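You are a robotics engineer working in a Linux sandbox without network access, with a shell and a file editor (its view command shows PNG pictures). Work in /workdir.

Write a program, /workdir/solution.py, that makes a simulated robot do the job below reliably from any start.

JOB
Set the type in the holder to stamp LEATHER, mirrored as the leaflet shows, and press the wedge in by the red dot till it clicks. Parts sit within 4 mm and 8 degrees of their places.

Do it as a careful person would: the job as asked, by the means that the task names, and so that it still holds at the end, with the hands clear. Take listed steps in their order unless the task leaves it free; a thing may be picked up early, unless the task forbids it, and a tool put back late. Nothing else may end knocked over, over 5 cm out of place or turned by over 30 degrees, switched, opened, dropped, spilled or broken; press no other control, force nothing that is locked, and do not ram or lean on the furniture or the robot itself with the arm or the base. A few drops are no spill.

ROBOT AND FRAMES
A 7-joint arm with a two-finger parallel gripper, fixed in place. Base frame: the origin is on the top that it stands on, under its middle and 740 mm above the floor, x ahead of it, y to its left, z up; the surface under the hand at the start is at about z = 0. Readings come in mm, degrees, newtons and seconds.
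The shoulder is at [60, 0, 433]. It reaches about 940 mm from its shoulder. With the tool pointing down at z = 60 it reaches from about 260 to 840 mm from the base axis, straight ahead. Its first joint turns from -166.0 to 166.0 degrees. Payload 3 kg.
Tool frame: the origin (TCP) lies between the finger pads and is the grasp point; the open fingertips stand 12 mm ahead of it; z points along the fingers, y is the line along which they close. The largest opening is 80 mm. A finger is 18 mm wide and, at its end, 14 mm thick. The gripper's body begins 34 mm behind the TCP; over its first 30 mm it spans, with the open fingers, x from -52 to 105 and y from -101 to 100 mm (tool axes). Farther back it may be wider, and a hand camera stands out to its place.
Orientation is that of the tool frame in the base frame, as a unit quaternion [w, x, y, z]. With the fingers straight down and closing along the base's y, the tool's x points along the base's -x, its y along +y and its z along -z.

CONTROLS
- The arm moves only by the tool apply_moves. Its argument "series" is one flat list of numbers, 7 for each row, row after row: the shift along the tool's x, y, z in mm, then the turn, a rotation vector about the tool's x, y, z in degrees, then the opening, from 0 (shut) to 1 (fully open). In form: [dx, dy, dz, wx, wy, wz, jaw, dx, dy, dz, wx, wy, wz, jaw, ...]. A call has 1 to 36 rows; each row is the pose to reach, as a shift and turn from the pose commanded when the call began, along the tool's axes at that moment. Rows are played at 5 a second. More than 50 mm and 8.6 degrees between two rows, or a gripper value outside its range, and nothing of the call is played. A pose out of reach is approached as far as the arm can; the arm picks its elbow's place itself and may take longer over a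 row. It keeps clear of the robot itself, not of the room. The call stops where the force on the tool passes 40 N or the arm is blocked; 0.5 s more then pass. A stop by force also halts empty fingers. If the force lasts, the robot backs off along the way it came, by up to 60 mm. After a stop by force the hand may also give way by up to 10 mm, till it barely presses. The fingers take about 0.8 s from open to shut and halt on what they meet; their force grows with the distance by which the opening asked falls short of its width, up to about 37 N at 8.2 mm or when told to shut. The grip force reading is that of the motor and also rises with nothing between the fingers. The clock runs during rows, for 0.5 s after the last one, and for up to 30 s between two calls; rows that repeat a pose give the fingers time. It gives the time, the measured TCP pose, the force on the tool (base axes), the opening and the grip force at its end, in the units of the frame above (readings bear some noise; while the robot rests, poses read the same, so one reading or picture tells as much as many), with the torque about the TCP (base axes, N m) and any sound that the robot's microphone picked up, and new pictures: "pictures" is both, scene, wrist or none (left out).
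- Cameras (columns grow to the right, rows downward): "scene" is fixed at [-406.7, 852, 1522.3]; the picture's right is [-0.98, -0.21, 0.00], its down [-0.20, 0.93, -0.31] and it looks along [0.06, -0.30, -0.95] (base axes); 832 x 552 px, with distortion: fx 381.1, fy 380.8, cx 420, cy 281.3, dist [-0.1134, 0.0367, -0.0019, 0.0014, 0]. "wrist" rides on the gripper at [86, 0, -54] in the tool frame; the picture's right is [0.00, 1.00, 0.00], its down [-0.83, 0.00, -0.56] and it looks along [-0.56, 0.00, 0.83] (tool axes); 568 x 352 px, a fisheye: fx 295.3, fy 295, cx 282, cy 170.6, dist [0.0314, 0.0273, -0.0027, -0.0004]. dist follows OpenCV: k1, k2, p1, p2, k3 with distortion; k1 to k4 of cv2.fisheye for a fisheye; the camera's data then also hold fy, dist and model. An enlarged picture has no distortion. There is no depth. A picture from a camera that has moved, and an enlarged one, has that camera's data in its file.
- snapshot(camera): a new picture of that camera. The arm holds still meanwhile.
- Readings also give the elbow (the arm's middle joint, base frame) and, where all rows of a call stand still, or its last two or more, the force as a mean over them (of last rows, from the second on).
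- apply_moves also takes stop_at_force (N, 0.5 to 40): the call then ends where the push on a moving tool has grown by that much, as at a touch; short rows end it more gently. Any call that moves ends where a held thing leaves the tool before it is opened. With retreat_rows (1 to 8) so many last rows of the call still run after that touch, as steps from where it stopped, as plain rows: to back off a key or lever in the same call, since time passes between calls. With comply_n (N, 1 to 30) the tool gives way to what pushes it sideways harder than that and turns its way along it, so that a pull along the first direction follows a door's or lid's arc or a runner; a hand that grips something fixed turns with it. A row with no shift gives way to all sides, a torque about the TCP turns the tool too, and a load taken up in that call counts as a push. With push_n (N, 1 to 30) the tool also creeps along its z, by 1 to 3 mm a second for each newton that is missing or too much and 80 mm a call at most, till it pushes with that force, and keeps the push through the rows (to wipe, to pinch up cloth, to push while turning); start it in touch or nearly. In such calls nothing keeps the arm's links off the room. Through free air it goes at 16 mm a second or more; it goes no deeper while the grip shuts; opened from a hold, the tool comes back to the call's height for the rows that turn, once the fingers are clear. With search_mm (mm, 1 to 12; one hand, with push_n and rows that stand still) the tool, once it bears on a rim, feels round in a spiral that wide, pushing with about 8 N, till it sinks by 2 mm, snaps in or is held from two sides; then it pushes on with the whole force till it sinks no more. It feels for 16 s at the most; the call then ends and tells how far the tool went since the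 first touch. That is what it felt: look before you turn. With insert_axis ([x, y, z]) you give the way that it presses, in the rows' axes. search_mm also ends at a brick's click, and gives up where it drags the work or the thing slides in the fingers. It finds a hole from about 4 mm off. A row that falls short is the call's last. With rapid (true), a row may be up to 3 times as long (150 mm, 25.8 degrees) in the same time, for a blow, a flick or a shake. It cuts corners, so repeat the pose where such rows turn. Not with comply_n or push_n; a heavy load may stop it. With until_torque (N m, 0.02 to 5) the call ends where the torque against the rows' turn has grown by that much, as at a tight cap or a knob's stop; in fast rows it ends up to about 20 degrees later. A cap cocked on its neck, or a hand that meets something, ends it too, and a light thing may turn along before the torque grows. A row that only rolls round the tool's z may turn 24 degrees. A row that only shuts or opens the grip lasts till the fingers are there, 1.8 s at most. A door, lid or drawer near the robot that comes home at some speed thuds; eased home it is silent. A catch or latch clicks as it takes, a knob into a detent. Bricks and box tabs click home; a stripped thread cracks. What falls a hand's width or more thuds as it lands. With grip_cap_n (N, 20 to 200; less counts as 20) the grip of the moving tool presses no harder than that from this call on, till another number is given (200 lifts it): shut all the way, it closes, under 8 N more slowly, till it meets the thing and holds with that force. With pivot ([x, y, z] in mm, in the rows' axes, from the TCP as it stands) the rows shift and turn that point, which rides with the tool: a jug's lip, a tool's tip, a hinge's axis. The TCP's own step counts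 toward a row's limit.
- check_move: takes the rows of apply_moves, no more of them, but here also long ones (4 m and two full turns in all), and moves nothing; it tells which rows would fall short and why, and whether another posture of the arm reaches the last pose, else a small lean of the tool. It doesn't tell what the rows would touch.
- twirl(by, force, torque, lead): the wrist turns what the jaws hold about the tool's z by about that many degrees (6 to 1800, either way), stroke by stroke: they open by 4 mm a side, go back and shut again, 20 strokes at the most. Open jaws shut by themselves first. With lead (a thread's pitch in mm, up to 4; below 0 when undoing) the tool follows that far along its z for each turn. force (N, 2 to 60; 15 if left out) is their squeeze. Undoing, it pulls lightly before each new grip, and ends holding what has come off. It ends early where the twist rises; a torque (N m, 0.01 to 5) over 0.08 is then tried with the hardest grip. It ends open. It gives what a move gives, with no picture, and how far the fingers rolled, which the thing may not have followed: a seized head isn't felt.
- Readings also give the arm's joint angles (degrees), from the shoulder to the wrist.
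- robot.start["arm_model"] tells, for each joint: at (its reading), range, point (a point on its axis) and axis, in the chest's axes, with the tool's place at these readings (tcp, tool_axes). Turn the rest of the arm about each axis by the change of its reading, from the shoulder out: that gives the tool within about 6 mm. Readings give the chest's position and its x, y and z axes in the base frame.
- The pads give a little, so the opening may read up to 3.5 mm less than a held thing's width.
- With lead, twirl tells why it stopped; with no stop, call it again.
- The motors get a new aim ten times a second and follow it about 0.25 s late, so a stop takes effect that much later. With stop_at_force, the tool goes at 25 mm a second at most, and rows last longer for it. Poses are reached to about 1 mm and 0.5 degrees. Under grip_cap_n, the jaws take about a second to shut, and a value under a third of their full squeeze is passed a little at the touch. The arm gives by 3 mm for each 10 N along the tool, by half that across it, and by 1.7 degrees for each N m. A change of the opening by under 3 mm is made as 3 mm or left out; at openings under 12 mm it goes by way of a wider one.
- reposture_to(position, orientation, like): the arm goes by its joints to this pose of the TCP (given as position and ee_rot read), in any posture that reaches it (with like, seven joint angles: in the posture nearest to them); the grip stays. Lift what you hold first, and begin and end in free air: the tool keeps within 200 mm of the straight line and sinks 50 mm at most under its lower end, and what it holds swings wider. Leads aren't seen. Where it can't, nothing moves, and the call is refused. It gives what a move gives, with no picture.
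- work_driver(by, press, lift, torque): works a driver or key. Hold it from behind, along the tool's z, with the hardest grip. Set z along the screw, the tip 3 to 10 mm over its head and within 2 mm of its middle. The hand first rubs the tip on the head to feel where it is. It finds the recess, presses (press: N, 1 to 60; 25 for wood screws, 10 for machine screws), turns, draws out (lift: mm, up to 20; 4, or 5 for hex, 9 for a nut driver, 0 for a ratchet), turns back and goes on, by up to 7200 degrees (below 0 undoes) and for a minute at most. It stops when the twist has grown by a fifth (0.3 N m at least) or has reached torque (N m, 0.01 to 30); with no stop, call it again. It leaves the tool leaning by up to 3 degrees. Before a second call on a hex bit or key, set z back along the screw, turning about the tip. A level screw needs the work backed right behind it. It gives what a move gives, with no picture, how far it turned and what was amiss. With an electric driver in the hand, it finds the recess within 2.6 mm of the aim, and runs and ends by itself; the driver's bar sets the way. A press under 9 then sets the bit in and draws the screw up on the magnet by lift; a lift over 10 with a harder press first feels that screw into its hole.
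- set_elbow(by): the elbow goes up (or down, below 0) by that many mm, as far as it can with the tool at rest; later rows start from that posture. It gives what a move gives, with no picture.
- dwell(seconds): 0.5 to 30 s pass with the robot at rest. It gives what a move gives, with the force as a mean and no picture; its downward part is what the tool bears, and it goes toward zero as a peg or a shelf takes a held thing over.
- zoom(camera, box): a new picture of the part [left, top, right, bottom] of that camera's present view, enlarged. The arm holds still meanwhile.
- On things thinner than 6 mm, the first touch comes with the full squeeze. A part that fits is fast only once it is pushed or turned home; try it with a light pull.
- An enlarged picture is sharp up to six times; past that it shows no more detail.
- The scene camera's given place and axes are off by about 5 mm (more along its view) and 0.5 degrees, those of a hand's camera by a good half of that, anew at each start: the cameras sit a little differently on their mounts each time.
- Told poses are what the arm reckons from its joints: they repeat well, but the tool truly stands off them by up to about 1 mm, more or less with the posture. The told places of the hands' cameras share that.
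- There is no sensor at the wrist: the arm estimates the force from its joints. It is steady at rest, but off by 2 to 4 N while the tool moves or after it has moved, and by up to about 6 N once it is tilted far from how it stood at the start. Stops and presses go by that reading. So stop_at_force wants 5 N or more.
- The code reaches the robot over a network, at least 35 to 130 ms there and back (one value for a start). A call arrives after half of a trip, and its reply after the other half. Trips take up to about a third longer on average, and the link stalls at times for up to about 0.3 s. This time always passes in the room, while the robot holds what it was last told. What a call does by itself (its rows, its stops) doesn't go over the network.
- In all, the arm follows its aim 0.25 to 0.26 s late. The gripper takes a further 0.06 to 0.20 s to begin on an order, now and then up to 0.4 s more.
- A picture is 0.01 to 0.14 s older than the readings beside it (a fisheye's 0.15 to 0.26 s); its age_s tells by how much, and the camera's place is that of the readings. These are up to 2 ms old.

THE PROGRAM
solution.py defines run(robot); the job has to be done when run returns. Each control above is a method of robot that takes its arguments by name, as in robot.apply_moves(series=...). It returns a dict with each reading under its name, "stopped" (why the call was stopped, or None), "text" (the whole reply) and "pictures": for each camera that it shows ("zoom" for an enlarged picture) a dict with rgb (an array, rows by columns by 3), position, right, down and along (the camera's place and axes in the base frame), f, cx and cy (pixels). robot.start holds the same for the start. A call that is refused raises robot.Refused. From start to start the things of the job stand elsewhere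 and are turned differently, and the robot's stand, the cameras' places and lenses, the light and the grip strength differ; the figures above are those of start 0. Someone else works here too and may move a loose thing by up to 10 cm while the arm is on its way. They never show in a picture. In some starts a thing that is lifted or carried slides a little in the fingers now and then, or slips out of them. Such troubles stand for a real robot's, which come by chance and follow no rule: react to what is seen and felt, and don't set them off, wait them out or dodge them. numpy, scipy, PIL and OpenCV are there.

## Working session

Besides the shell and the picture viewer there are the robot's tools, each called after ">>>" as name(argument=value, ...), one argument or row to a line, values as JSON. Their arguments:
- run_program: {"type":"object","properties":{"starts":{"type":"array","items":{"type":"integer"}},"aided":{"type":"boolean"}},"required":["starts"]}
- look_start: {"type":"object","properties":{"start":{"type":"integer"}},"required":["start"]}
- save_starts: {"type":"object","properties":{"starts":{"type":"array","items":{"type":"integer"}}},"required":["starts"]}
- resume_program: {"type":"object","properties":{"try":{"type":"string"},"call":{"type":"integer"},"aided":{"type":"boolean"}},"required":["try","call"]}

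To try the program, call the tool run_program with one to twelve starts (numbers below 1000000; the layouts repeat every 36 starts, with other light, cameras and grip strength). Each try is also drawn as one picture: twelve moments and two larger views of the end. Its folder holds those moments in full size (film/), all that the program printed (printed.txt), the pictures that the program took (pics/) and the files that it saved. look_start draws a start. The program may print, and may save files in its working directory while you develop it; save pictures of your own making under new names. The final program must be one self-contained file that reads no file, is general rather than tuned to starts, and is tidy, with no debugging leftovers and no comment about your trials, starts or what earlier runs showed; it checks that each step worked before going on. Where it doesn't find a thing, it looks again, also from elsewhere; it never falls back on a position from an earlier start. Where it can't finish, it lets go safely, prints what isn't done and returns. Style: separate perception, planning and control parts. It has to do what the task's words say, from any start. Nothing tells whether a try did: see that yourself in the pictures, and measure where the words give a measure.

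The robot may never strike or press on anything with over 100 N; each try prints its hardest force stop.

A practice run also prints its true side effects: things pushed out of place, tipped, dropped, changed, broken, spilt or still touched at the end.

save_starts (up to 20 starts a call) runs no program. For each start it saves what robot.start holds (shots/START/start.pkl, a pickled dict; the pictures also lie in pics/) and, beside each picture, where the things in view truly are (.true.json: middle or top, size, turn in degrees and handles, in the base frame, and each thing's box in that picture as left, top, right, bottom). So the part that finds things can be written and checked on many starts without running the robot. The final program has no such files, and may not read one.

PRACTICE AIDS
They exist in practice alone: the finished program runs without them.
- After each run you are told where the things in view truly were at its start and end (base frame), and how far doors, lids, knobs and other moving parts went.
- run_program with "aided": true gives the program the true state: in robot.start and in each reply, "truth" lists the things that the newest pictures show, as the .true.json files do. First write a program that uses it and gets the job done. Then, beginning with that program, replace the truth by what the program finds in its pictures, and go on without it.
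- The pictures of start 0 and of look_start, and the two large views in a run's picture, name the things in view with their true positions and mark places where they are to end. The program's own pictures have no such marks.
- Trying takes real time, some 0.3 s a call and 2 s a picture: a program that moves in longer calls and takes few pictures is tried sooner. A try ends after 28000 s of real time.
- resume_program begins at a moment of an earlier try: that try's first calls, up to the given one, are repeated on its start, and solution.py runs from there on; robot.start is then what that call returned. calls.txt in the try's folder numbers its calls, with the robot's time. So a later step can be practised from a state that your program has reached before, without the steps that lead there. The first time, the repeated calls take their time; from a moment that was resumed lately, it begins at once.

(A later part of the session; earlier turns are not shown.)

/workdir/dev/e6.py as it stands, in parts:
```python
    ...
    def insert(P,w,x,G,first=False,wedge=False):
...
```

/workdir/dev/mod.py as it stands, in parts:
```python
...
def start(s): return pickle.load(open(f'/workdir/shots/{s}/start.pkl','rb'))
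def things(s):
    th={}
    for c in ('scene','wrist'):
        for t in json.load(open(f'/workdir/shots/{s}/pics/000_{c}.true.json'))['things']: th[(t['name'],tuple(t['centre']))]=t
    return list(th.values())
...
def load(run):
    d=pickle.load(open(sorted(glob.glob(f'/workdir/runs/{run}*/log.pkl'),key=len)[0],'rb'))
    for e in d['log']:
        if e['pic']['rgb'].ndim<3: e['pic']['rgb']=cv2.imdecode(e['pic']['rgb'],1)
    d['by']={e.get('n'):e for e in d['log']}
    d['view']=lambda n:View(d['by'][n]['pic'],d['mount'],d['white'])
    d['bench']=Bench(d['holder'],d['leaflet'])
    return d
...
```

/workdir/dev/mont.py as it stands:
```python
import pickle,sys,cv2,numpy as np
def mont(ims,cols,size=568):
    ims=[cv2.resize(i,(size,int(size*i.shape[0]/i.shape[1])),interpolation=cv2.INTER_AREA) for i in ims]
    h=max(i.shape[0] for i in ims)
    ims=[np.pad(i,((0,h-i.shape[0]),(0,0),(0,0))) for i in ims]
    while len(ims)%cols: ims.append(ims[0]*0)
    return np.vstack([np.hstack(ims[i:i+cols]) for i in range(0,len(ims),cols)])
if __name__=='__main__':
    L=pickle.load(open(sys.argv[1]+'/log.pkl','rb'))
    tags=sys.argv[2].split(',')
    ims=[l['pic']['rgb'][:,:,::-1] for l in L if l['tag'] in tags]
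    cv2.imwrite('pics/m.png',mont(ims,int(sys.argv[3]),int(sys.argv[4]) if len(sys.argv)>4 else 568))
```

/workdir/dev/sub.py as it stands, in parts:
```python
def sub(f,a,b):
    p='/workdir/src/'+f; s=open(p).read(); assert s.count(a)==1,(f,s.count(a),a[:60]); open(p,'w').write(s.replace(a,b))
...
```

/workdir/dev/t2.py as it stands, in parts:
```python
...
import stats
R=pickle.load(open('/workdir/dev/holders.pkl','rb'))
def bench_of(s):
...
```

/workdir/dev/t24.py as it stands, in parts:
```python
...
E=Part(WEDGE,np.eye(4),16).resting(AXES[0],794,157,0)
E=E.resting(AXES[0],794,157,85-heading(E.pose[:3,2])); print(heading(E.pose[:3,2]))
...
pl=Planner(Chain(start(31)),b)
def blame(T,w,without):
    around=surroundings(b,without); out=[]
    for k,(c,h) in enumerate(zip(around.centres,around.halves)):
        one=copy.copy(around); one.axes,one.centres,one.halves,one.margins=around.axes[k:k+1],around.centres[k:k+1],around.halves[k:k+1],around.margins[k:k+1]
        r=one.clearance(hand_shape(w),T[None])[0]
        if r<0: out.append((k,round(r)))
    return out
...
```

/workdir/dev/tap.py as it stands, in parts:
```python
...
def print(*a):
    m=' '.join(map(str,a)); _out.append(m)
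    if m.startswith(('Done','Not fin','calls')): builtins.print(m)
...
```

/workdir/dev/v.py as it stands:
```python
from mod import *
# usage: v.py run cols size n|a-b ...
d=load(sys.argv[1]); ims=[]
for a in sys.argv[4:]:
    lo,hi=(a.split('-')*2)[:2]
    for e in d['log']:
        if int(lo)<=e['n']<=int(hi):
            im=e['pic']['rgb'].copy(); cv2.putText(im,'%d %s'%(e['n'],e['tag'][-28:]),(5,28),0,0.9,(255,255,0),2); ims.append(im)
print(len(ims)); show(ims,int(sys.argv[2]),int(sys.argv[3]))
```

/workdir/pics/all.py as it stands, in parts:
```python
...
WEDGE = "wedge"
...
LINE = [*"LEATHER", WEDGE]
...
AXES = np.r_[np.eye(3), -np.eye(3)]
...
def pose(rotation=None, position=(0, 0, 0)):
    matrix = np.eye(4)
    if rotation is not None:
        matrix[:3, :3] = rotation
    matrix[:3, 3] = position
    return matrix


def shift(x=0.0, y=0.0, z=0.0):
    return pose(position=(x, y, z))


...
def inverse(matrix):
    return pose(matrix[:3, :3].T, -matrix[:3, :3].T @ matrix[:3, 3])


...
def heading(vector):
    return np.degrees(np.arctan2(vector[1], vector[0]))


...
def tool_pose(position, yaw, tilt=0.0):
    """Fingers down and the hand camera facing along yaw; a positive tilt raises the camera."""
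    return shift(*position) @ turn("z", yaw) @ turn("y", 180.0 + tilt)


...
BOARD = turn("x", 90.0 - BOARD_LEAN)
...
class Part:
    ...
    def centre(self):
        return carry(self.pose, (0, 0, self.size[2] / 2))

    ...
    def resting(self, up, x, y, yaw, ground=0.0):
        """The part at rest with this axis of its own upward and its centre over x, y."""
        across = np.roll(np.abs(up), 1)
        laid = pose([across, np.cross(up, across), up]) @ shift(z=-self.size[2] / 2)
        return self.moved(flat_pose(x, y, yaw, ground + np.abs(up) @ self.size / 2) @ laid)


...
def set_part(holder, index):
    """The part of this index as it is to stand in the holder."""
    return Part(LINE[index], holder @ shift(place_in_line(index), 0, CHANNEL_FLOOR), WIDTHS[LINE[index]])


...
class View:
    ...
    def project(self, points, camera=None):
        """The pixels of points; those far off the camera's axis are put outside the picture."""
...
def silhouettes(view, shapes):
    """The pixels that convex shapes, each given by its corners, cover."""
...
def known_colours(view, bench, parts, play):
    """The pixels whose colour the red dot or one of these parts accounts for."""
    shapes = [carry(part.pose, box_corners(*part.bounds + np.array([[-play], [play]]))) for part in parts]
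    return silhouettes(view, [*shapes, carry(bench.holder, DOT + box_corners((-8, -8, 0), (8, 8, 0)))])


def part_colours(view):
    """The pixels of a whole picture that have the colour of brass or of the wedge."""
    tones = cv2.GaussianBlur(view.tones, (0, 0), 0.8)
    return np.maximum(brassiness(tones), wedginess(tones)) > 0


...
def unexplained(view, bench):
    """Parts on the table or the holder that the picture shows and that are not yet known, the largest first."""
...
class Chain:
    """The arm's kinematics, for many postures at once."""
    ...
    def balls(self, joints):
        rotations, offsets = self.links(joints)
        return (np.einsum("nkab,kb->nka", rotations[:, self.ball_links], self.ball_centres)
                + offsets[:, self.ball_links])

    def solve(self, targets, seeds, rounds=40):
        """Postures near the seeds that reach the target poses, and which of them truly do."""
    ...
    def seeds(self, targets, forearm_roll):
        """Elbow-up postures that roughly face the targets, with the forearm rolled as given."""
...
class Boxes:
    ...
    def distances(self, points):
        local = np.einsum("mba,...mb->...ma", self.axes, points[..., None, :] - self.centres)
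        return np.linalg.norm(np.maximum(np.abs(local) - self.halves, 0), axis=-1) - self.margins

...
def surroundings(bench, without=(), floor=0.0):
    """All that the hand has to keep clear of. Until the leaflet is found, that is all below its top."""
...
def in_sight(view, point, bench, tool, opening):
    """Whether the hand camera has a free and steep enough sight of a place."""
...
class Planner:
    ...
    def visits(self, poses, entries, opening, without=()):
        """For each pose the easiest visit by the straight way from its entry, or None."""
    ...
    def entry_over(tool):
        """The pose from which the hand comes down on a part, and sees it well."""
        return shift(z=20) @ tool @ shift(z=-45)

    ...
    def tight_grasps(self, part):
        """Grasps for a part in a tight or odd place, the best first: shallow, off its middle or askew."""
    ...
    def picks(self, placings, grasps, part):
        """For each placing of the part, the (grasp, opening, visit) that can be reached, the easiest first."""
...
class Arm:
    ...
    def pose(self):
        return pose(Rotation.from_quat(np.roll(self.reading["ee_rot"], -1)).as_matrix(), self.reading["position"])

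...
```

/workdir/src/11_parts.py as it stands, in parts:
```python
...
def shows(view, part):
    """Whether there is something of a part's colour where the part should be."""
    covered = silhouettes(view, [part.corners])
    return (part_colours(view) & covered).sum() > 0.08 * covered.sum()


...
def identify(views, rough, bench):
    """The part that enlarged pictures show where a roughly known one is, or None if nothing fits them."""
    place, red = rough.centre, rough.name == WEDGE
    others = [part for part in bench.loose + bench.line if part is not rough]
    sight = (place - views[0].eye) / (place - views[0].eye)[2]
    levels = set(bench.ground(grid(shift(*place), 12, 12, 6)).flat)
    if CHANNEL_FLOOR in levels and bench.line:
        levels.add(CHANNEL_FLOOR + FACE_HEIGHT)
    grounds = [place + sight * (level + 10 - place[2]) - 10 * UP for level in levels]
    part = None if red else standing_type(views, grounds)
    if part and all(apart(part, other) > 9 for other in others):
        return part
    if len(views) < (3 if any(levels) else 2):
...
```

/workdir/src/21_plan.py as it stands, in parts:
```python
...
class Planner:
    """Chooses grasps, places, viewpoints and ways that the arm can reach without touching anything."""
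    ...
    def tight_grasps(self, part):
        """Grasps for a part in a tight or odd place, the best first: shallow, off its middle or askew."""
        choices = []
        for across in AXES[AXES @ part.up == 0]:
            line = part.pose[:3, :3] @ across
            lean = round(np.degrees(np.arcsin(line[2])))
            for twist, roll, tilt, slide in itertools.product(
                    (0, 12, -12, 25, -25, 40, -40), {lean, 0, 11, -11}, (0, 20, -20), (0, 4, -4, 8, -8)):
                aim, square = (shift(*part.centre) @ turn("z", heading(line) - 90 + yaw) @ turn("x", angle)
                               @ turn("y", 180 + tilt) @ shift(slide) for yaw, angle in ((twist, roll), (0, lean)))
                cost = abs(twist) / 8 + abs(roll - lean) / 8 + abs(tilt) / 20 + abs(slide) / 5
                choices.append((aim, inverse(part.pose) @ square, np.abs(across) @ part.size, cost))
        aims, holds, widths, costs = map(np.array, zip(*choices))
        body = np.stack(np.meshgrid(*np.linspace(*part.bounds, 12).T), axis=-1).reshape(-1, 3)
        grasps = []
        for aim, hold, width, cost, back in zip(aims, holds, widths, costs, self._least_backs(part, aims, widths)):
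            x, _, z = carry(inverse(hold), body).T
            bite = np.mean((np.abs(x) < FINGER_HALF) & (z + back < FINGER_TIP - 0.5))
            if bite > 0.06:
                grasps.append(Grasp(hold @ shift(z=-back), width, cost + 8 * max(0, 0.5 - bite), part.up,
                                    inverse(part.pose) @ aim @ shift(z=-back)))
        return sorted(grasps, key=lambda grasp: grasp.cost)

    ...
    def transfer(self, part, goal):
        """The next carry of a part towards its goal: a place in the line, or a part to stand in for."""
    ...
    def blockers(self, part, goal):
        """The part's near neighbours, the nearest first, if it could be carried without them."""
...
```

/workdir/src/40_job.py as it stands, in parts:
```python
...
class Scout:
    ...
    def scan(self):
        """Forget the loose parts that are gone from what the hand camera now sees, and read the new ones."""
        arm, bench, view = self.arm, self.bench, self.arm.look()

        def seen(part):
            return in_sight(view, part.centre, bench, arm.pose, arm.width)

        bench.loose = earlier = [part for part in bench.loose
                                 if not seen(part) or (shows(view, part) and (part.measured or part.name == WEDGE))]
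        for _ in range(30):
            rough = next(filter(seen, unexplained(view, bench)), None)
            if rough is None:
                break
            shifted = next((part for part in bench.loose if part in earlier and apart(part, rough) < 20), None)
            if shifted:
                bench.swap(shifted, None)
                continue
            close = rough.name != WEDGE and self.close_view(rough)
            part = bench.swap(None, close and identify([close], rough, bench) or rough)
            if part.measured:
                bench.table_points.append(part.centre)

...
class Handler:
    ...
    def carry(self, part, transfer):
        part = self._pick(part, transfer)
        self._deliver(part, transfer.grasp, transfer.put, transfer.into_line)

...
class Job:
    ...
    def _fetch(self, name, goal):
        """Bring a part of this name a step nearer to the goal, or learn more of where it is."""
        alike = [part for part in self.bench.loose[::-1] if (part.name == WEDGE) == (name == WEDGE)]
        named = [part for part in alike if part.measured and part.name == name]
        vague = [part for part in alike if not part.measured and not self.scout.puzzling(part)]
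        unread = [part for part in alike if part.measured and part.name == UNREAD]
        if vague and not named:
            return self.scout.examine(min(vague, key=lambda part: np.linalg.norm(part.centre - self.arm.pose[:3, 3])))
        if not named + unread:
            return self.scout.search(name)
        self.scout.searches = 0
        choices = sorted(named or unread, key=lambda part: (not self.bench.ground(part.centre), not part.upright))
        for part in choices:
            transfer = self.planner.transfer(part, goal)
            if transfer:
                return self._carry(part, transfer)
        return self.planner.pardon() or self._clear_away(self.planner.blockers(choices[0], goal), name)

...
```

View /workdir/pics/m.png

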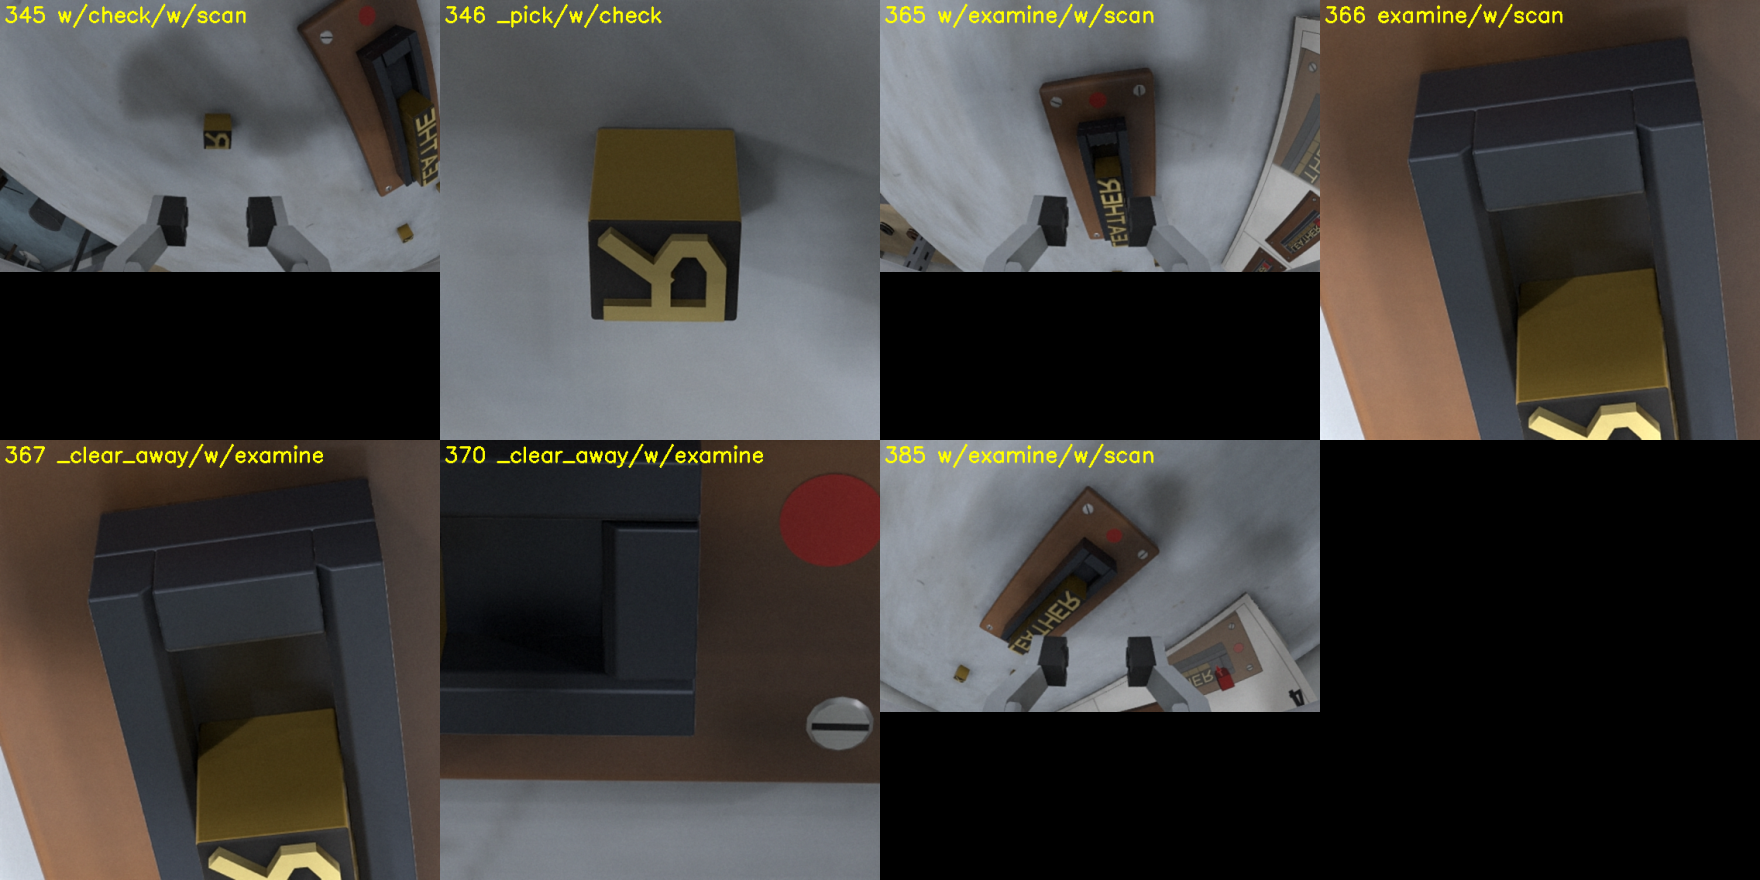

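```bash
cd /workdir && cat > dev/t25.py <<'E'
from t24 import *
around=surroundings(b,[E]); ch=pl.chain
print(ch.low,ch.high)
for tilt in (0,10,20,30):
  for yaw in (-5,-30,-95,85,175):
    T=tool_pose(E.centre+(0,0,9),yaw,tilt); En=pl.entry_over(T)
    q,ok=ch.solve(T[None],ch.seeds(T[None],0)); q2,ok2=ch.solve(En[None],q)
    r=around.distances(ch.balls(q))-ch.ball_radii[:,None]; r[:,ch.ball_links<3,1]=99
    print(tilt,yaw,ok,ok2,q[0].round(),'hand',blame(T,24,[E]),blame(En,24,[E]),'arm',r.min().round(),np.unravel_index(r.argmin(),r.shape)[1:])
E
python3 dev/t25.py | sed 's/np.int64//g'; python3 dev/v.py 027_start103 3 600 389-404
```

```text
85.0
[-159.  -94. -159.   11. -159.  -28. -204.] [159.  94. 159. 169. 159. 174. 114.]
0 -5 [ True] [ True] [12. 76. -0. 57. -0. 47. 17.] hand [(3, -32)] [(3, -22)] arm -35.0 ((11), (3))
0 -30 [ True] [ True] [12. 76. -0. 57. -0. 47. 42.] hand [(3, -64)] [(3, -32)] arm -35.0 ((11), (3))
0 -95 [ True] [ True] [ 12.  76.  -0.  57.  -0.  47. 107.] hand [(3, -55)] [(3, -23)] arm -35.0 ((11), (3))
0 85 [ True] [ True] [ 12.  76.  -0.  57.  -0.  47. -73.] hand [(3, -55)] [(3, -23)] arm -35.0 ((11), (3))
0 175 [ True] [ True] [  12.   76.   -0.   57.   -0.   47. -163.] hand [(3, -30)] [(3, -7)] arm -35.0 ((11), (3))
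10 -5 [False] [ True] [11. 90.  3. 28.  0. 71. 16.] hand [(3, -23)] [] arm -24.0 ((11), (3))
10 -30 [ True] [ True] [ 9. 88.  5. 33.  2. 67. 39.] hand [(3, -52)] [(3, -17)] arm -15.0 ((11), (3))
10 -95 [ True] [ True] [  6.  75.   8.  61.   3.  42. 100.] hand [(3, -47)] [(3, -9)] arm -11.0 ((11), (3))
10 85 [ True] [ True] [ 18.  80.  -7.  50.  -3.  54. -67.] hand [(3, -62)] [(3, -38)] arm -60.0 ((11), (3))
10 175 [ True] [ True] [  14.   71.   -3.   70.   -1.   29. -160.] hand [(3, -43), (4, -1)] [(3, -36), (4, -2)] arm -45.0 ((11), (3))
20 -5 [False] [False] [ 9. 84.  4. 36.  1. 77. 15.] hand [(3, -15)] [] arm -1.0 ((11), (3))
20 -30 [False] [False] [ 5. 85. 10. 36.  2. 74. 37.] hand [(3, -39)] [(3, -2)] arm 20.0 ((11), (3))
20 -95 [ True] [ True] [-1. 76. 16. 63.  7. 39. 92.] hand [(3, -38)] [(3, -3)] arm 14.0 ((11), (3))
20 85 [ True] [ True] [ 21.  89. -13.  34.  -6.  66. -63.] hand [(3, -69)] [(3, -52), (4, -5)] arm -66.0 ((11), (3))
20 175 [ True] [ True] [  18.   70.   -7.   78.   -2.   13. -156.] hand [(3, -56), (4, -3)] [(3, -57), (4, -5)] arm -55.0 ((11), (3))
30 -5 [False] [False] [ 8. 83.  6. 37.  1. 85. 15.] hand [(3, -8)] [] arm 8.0 ((11), (3))
30 -30 [False] [False] [ 2. 84. 14. 37.  2. 81. 36.] hand [(3, -27)] [] arm 39.0 ((15), (3))
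30 -95 [ True] [ True] [-8. 78. 24. 64. 11. 39. 84.] hand [(3, -30)] [(3, -2)] arm 36.0 ((15), (3))
30 85 [False] [False] [ 27.  87. -22.  39.  -4.  68. -60.] hand [(3, -76), (4, -10)] [(3, -69), (4, -32)] arm -66.0 ((10), (3))
30 175 [ True] [ True] [  24.   72.  -14.   82.   -2.   -0. -150.] hand [(3, -77), (4, -5)] [(3, -72), (4, -8)] arm -65.0 ((11), (3))
6
```

View /workdir/runs/027_start103/film.png

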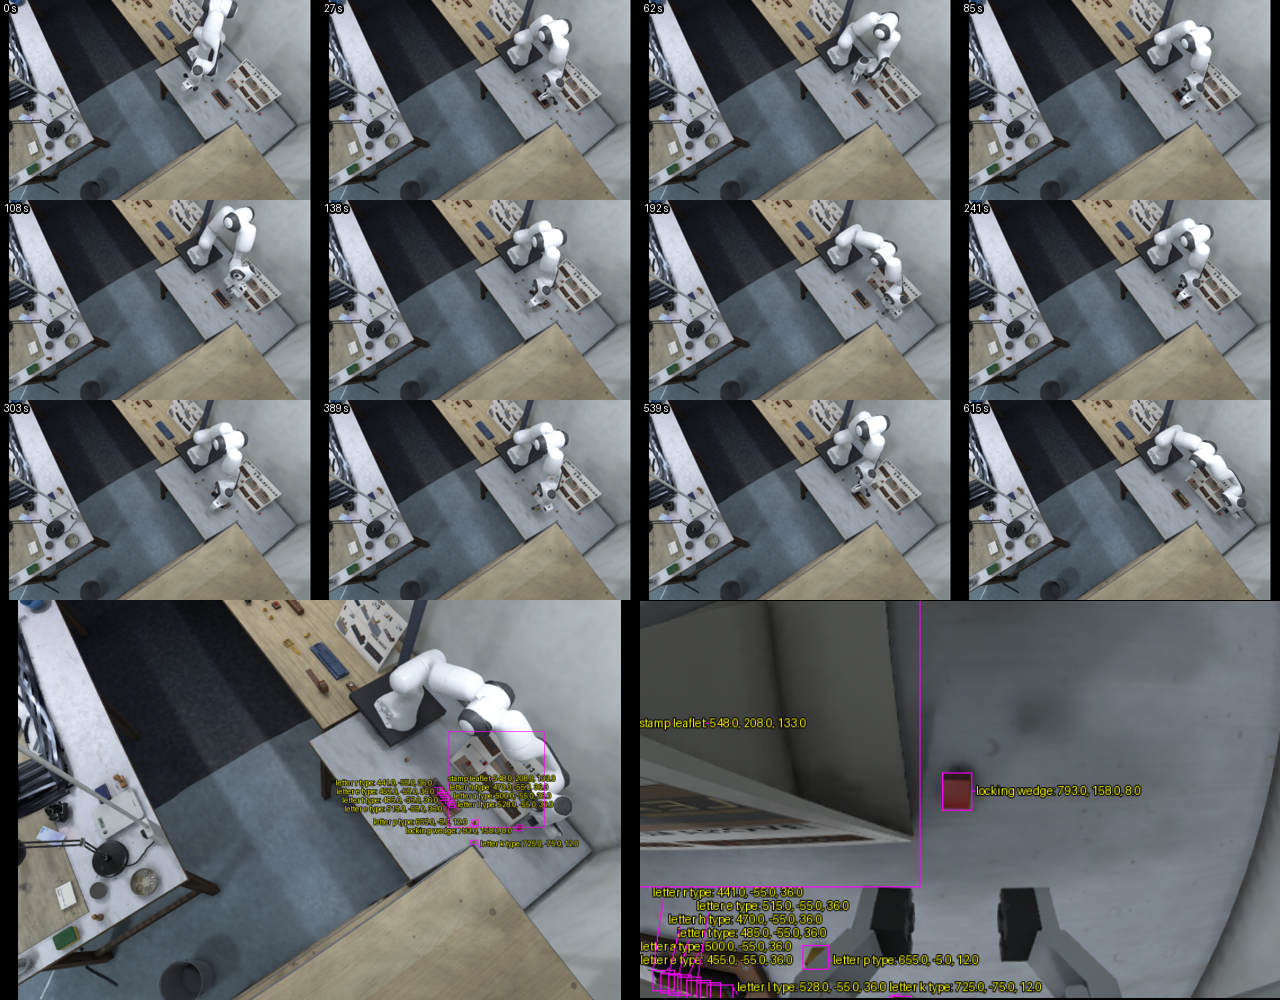

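```bash
cd /workdir && cat > /tmp/e4.py <<'E'
import sys; sys.path.insert(0,'/workdir/dev')
from sub import *
sub('21_plan.py','{lean, 0, 11, -11}, (0, 20, -20), (0, 4, -4, 8, -8))','{lean, 0, 11, -11}, (0, 20, -20, 36, -35, 50), (0, 4, -4, 8, -8))')
sub('40_job.py','''        bench.loose = earlier = [part for part in bench.loose
                                 if not seen(part) or (shows(view, part) and (part.measured or part.name == WEDGE))]
''','''        bench.loose = earlier = [part for part in bench.loose if not seen(part) or part.measured and shows(view, part)]
''')
sub('11_parts.py','''    others = [part for part in bench.loose + bench.line if part is not rough]
''','''    others = [part for part in bench.loose + bench.line if part is not rough and (part.measured or not red)]
''')
E
python3 /tmp/e4.py; python3 dev/t24.py | tail -1
cat > dev/t26.py <<'E'
from t2 import *
# where can a loose part not be fetched?
rng=np.random.default_rng(int(sys.argv[1])); res=[]
for it in range(int(sys.argv[2])):
    s=int(rng.integers(36)); b=bench_of(s); pl=Planner(Chain(start(s)),b)
    src=[p for p in b.loose if p.name in LINE]; p0=src[rng.integers(len(src))]
    b.loose=[p for p in b.loose if p.name not in LINE or (p is not p0 and rng.random()<.5)]
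    for _ in range(100):
        base=p0.centre if rng.random()<.6 else p0.centre+rng.random()*(b.holder[:3,3]-p0.centre)
        a=rng.uniform(0,6.283); c=base+rng.uniform(0,120)*np.array([np.cos(a),np.sin(a),0])
        up=AXES[rng.choice([0,1,2,2,2,3,4,5])]; p=p0.resting(up,c[0],c[1],rng.uniform(0,360))
        keep=b.table_points; b.table_points=keep+[p.centre]
        ar=surroundings(b); r=ar.distances(p.centre*(1,1,0)+(0,0,8))[1:].min()
        if r>8: break
        b.table_points=keep
    b.loose.append(p); t0=time.time(); t=pl.transfer(p,LINE.index(p.name)); bl=[] if t else pl.blockers(p,LINE.index(p.name))
    if not t: print(s,p.name,p.up,'base',p.centre.round(),'r%.0f'%np.hypot(*p.centre[:2]),'leaf',carry(inverse(b.leaflet),p.centre).round()[:2],'hold',carry(inverse(b.holder),p.centre).round()[:2],'blockers',len(bl),'%.1fs'%(time.time()-t0),flush=True)
E
(python3 dev/t26.py 1 110 > /tmp/a.txt & python3 dev/t26.py 2 110 > /tmp/b.txt; wait); cat /tmp/a.txt /tmp/b.txt
```

```text
None 1.87111496925354
7 A [-0. -0. -1.] base [ 887. -267.   12.] r926 leaf [381.  17.] hold [335. 195.] blockers 0 8.3s
28 wedge [-1. -0. -0.] base [921. -56.   8.] r923 leaf [449. -90.] hold [449. 104.] blockers 0 5.9s
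22 H [0. 0. 1.] base [ 753. -532.   12.] r922 leaf [ 437. -272.] hold [437. -79.] blockers 0 5.3s
```

```bash
cd /workdir && cat > dev/t25.py <<'E'
from t24 import *
around=surroundings(b,[E]); ch=pl.chain
for tilt in (30,36,42,50,55):
  for yaw in (85,-95,-80,-65,-50):
   for back in (0,6,12):
    T=tool_pose(E.centre+(0,0,6),yaw,tilt)@shift(z=-back); En=pl.entry_over(T)
    q,ok=ch.solve(T[None],ch.seeds(T[None],0)); q2,ok2=ch.solve(En[None],q)
    r=around.distances(ch.balls(q))-ch.ball_radii[:,None]; r[:,ch.ball_links<3,1]=99
    if back==12 or not blame(T,24,[E]): print(tilt,yaw,back,T[:3,2],ok,ok2,q[0].round(),'hand',blame(T,24,[E]),blame(En,24,[E]),'arm',r.min().round(),np.unravel_index(r.argmin(),r.shape)[1:],pl.visits(T,En,24,[E])[0] is not None)
E
python3 dev/t25.py | sed 's/np.int64//g'
```

```text
85.0
30 85 12 [-0.04 -0.5  -0.87] [False] [False] [ 28.  86. -22.  39.  -4.  69. -60.] hand [(3, -78), (4, -16)] [(3, -69), (4, -38)] arm -66.0 ((10), (3)) False
30 -95 12 [ 0.04  0.5  -0.87] [ True] [ True] [-9. 76. 24. 65. 11. 39. 83.] hand [(3, -22)] [] arm 44.0 ((15), (3)) False
30 -80 12 [-0.09  0.49 -0.87] [ True] [ True] [-6. 81. 21. 52. 10. 54. 72.] hand [(3, -15)] [] arm 50.0 ((15), (3)) False
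30 -65 12 [-0.21  0.45 -0.87] [False] [False] [-5. 84. 23. 45.  4. 65. 63.] hand [(3, -12)] [] arm 50.0 ((15), (3)) False
30 -50 12 [-0.32  0.38 -0.87] [False] [False] [-2. 85. 20. 38.  3. 75. 51.] hand [(3, -19)] [] arm 59.0 ((15), (3)) False
36 85 12 [-0.05 -0.59 -0.81] [False] [False] [ 31.  86. -26.  39.  -4.  72. -58.] hand [(3, -78), (4, -28)] [(3, -75), (4, -54)] arm -66.0 ((10), (3)) False
36 -95 12 [ 0.05  0.59 -0.81] [ True] [ True] [-13.  79.  29.  65.  13.  40.  79.] hand [(3, -18)] [] arm 51.0 ((15), (3)) False
36 -80 12 [-0.1   0.58 -0.81] [ True] [ True] [-8. 85. 25. 47. 12. 58. 70.] hand [(3, -15)] [] arm 57.0 ((15), (3)) False
36 -65 12 [-0.25  0.53 -0.81] [False] [False] [-8. 86. 28. 42.  3. 69. 61.] hand [(3, -8)] [] arm 66.0 ((15), (3)) False
36 -50 12 [-0.38  0.45 -0.81] [False] [False] [-5. 85. 23. 38.  3. 78. 50.] hand [(3, -7)] [] arm 67.0 ((15), (3)) False
42 85 12 [-0.06 -0.67 -0.74] [False] [False] [ 34.  86. -30.  41.  -4.  74. -57.] hand [(3, -77), (4, -38)] [(3, -74), (4, -62)] arm -66.0 ((9), (3)) False
42 -95 12 [ 0.06  0.67 -0.74] [ True] [ True] [-16.  81.  33.  64.  14.  41.  74.] hand [(3, -19)] [] arm 56.0 ((15), (3)) False
42 -80 12 [-0.12  0.66 -0.74] [ True] [ True] [-9. 90. 29. 41. 13. 63. 67.] hand [(3, -13)] [] arm 63.0 ((15), (3)) False
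42 -65 12 [-0.28  0.61 -0.74] [False] [False] [-12.  86.  33.  44.   3.  70.  60.] hand [(3, -5)] [] arm 73.0 ((15), (3)) False
42 -50 12 [-0.43  0.51 -0.74] [False] [False] [-7. 85. 26. 39.  4. 80. 50.] hand [(3, -2)] [] arm 73.0 ((15), (3)) False
50 85 12 [-0.07 -0.76 -0.64] [False] [False] [ 38.  87. -36.  43.  -4.  76. -56.] hand [(3, -76), (4, -49)] [(3, -72), (4, -62)] arm -66.0 ((9), (3)) False
50 -95 12 [ 0.07  0.76 -0.64] [ True] [ True] [-20.  86.  38.  61.  16.  45.  69.] hand [(3, -19)] [] arm 57.0 ((15), (0)) False
50 -80 12 [-0.13  0.75 -0.64] [False] [ True] [-3. 94. 11. 29. 39. 73. 60.] hand [(3, -10)] [] arm 62.0 ((15), (0)) False
50 -65 12 [-0.32  0.69 -0.64] [False] [False] [-16.  90.  39.  45.   2.  72.  59.] hand [(3, -4)] [] arm 65.0 ((15), (3)) False
50 -50 12 [-0.49  0.59 -0.64] [False] [False] [-11.  86.  30.  40.   4.  83.  49.] hand [(3, -2)] [] arm 79.0 ((15), (3)) False
55 85 12 [-0.07 -0.82 -0.57] [False] [False] [ 41.  89. -40.  44.  -3.  76. -56.] hand [(3, -76), (4, -55)] [(3, -71), (4, -62), (20, -7)] arm -66.0 ((9), (3)) False
55 -95 12 [ 0.07  0.82 -0.57] [ True] [ True] [-22.  89.  41.  59.  17.  47.  66.] hand [(3, -17)] [] arm 48.0 ((15), (0)) False
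55 -80 12 [-0.14  0.81 -0.57] [False] [False] [-6. 94. 19. 32. 36. 73. 59.] hand [(3, -9)] [] arm 55.0 ((15), (0)) False
55 -65 12 [-0.35  0.74 -0.57] [False] [False] [-17.  92.  42.  45.   4.  73.  58.] hand [(3, -4)] [] arm 62.0 ((15), (3)) False
55 -50 12 [-0.53  0.63 -0.57] [False] [False] [-13.  86.  33.  41.   5.  85.  49.] hand [(3, -1)] [] arm 81.0 ((15), (3)) False
```

```bash
cd /workdir && python3 - <<'E'
import sys; sys.path.insert(0,'dev')
from mod import *
print([t for t in things(0) if 'leaf' in t['name']])
d=load('027_start103')
ims=[]
for e in d['log']:
    if 389<=e['n']<=404 and e['cam']=='wrist':
        v=d['view'](e['n']); im=cv2.resize(v.rgb,None,fx=2.5,fy=2.5,interpolation=cv2.INTER_CUBIC)
        im=np.uint8(np.clip((im/255.)**.7*255,0,255))
        L=d['leaflet']
        for line in ([carry(L@BOARD,(210,y,0)) for y in range(0,303,10)],[carry(L,(210,y,0)) for y in range(0,193,10)],[carry(L,(x,0,0)) for x in range(100,211,10)]):
            for p in v.project(np.array(line)): cv2.circle(im,tuple(np.int32(p*2.5+.75).tolist()),2,(0,255,0),-1)
        ims.append(im)
cv2.imwrite('pics/m.png',np.vstack(ims)[...,::-1]); print(len(ims))
E
```

```text
[{'name': 'stamp leaflet', 'centre': [481.0, 102.0, 133.0], 'size': [420.0, 193.0, 265.0], 'yaw': -95.0, 'tilt': 0, 'foot_top_z': [0.0, 265.0], 'box': [323, -21, 642, 250]}]
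2
```

View /workdir/pics/m.png

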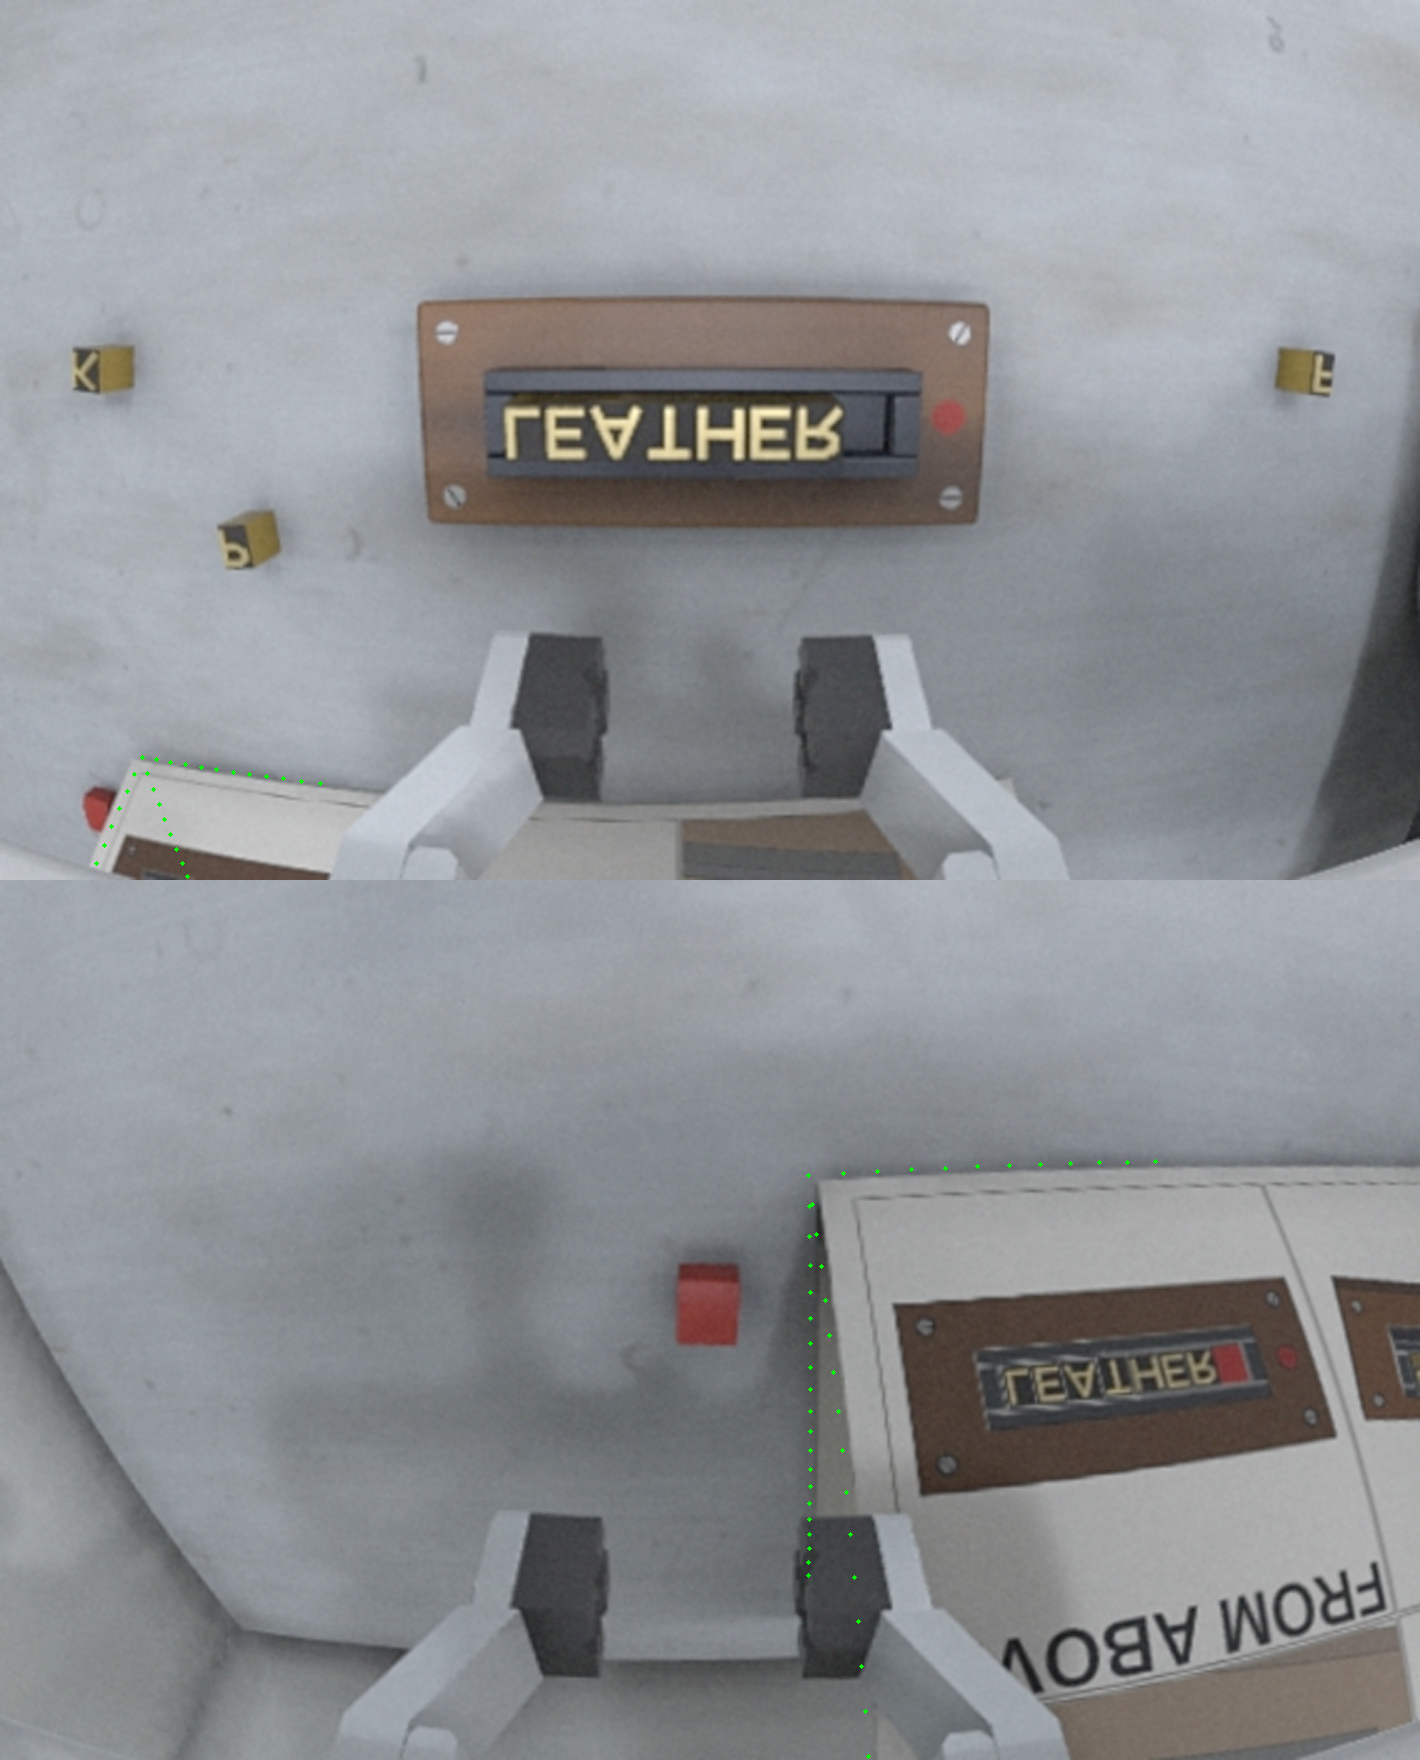

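```bash
cd /workdir && for s in $(seq 100 111); do python3 - <<E
import sys; sys.path.insert(0,'dev')
from mod import *
d=pickle.load(open('runs/027_start$s/log.pkl','rb')); t=[t for t in things($s%36) if 'leaf' in t['name']]
L=d['leaflet']; print($s, carry(L,(0,96.5,0))[:2].round(1), round(heading(L[:3,0]),1), t and (t[0]['centre'],t[0]['yaw']))
E
done
cat > dev/t25.py <<'E'
from t24 import *
import mod
_t=mod.tall_things
for m in (7,5,4,3,2,1):
    mod.tall_things=lambda b:[(*x[:3],m if x[3]==10 else x[3]) for x in _t(b)]
    G=pl.tight_grasps(E); P=pl.picks([E],G,E)[0]
    print(m,len(G),len(P),[('tilt %.0f'%np.degrees(np.arctan2(v.pose[2,0],-v.pose[2,2])),'yaw %.0f'%heading(-v.pose[:3,0]),(v.pose[:3,3]-E.centre).round(),round(g.cost,1),round(v.cost,1),o) for g,o,v in P[:3]])
E
python3 dev/t25.py | sed 's/np.float64//g'
```

```text
100 [552.8 138. ] 1.7 []
101 [795.4   7.7] -42.2 ([792.0, 0.0, 133.0], -43.0)
102 [ 562.9 -482. ] -90.8 ([554.0, -481.0, 133.0], -91.0)
103 [549.8 209.9] 2.0 ([548.0, 208.0, 133.0], 2.0)
104 [-78.1 512. ] 88.8 ([-71.0, 505.0, 133.0], 89.0)
105 [794.6 -63.7] -58.4 []
106 [530.8 495.1] -1.0 ([534.0, 497.0, 133.0], -2.0)
107 [730.   49.1] -46.6 []
108 [480.4 101.1] -95.2 ([481.0, 102.0, 133.0], -95.0)
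109 [570.6 131.4] -46.0 []
110 [390.9  71.1] 3.2 ([391.0, 71.0, 133.0], 3.0)
111 [604.7 507.9] 11.4 []
85.0
7 157 2 [('tilt -20', 'yaw 139', array([  8., -12.,  15.]), (12.4), (14.2), (42.0)), ('tilt -20', 'yaw 139', array([  8., -12.,  15.]), (12.4), (14.7), (38.0))]
5 194 3 [('tilt -20', 'yaw 139', array([ 5., -9., 16.]), (11.6), (13.9), (38.0)), ('tilt -20', 'yaw 139', array([  8., -12.,  15.]), (12.4), (14.2), (42.0)), ('tilt -20', 'yaw 139', array([  8., -12.,  15.]), (12.4), (14.7), (38.0))]
4 222 5 [('tilt -20', 'yaw 139', array([ 5., -9., 15.]), (11.2), (13.0), (42.0)), ('tilt -20', 'yaw 139', array([ 5., -9., 15.]), (11.2), (13.5), (38.0)), ('tilt -20', 'yaw 139', array([  8., -12.,  15.]), (12.4), (14.2), (42.0))]
3 241 7 [('tilt 50', 'yaw -83', array([  2., -15.,  13.]), (7.3), (11.1), (28.0)), ('tilt -20', 'yaw 139', array([ 5., -9., 15.]), (11.2), (12.9), (42.0)), ('tilt -20', 'yaw 139', array([ 5., -9., 15.]), (11.2), (13.4), (38.0))]
2 271 12 [('tilt 50', 'yaw -83', array([  2., -15.,  13.]), (7.2), (10.7), (28.0)), ('tilt -20', 'yaw 110', array([  5., -13.,  15.]), (9.1), (10.8), (36.0)), ('tilt -20', 'yaw 110', array([  5., -13.,  15.]), (9.1), (11.5), (32.0))]
1 288 20 [('tilt 50', 'yaw -83', array([  2., -14.,  12.]), (6.8), (9.8), (32.0)), ('tilt -35', 'yaw 97', array([  2., -18.,  12.]), (8.3), (10.0), (32.0)), ('tilt 36', 'yaw -83', array([  2., -18.,  11.]), (8.3), (10.2), (32.0))]
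```

```bash
cd /workdir && cat > dev/t19.py <<'E'
from mod import *
rows=[]
for run in ('026_start61','026_start39','025_start4','025_start5','026_start4','026_start5','027_start103'):
    d=load(run); b=d['bench']
    for e in d['log'][::1]:
        if e['cam']!='wrist' or not e['tag'].endswith('scan'): continue
        if run.startswith('027') and e['n'] not in (345,365): continue
        v=d['view'](e['n']); tr=np.array([t['centre'] for t in e['truth'] if 'centre' in t and 'leaflet' not in t['name']]).reshape(-1,3)
        T=pose(Rotation.from_quat(np.roll(e['rot'],-1)).as_matrix(),e['pos'])
        col=part_colours(v); b.line=[set_part(b.holder,i) for i in range(7)] if run.startswith('027') else []
        for p in unexplained(v,b):
            if not in_sight(v,p.centre,b,T,e['w']): continue
            m=silhouettes(v,[p.corners])&col&~known_colours(v,b,b.line,3.5); dist=np.linalg.norm(tr-p.centre,axis=1).min() if len(tr) else 999
            if m.any(): rows.append((dist<30,np.percentile(v.tones[m,0],90),np.percentile(v.tones[m,0],90)-np.percentile(v.tones[::8,::8,0],70),run[-3:],e['n'],p.centre.round(),p.name[0]))
for k in (1,2):
    t=np.array([r[k] for r in rows if r[0]]); print(len(t),np.percentile(t,[0,0.5,1,5,50]))
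    print([ (round(float(r[k]),2),r[3],r[4],r[5].astype(int).tolist(),r[6]) for r in sorted(rows,key=lambda r:r[k]) if r[0]][:10])
for r in sorted(rows,key=lambda r:-r[2]):
    if not r[0]: print(round(float(r[1]),2),round(float(r[2]),2),r[3],r[4],r[5],r[6],end=' | ')
E
python3 dev/t19.py
```

```text
701 [-0.63 -0.47 -0.38 -0.24  0.04]
[(-0.63, 't61', 321, [331, -3, 10], 'u'), (-0.51, 'rt5', 39, [832, 256, 10], 'u'), (-0.48, 't61', 807, [259, -80, 43], 'u'), (-0.48, 't39', 199, [499, 245, 34], 'u'), (-0.47, 'rt5', 39, [832, 256, 10], 'u'), (-0.44, 'rt4', 65, [456, 353, 10], 'u'), (-0.39, 't61', 106, [330, -3, 10], 'u'), (-0.38, 't61', 807, [238, -60, 34], 'u'), (-0.37, 't61', 39, [328, -3, 10], 'u'), (-0.35, 't61', 386, [330, -3, 10], 'u')]
701 [-0.59 -0.48 -0.44 -0.29 -0.03]
[(-0.59, 't61', 39, [328, -3, 10], 'u'), (-0.55, 'rt4', 65, [456, 353, 10], 'u'), (-0.52, 't39', 199, [499, 245, 34], 'u'), (-0.48, 't61', 30, [447, 170, 10], 'u'), (-0.48, 'rt5', 39, [832, 256, 10], 'u'), (-0.45, 't61', 807, [259, -80, 43], 'u'), (-0.44, 't61', 321, [331, -3, 10], 'u'), (-0.44, 'rt5', 39, [832, 256, 10], 'u'), (-0.43, 't61', 30, [142, -176, 10], 'u'), (-0.42, 't61', 39, [445, 170, 10], 'u')]
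0.06 -0.06 t61 932 [ 294. -255.   10.] u | -0.11 -0.22 t39 693 [724. 225.  10.] u | -0.12 -0.23 t39 523 [723. 225.  10.] u | -0.14 -0.26 t39 693 [654. 295.  10.] u | -0.17 -0.27 t39 523 [653. 295.  10.] u | -0.19 -0.31 103 345 [ 399. -176.   10.] u | -1.64 -1.61 t39 267 [409. 249.  24.] w | -1.58 -1.69 103 345 [409. -59.  24.] w | -1.82 -2.1 103 365 [409. -56.  43.] u | 
```

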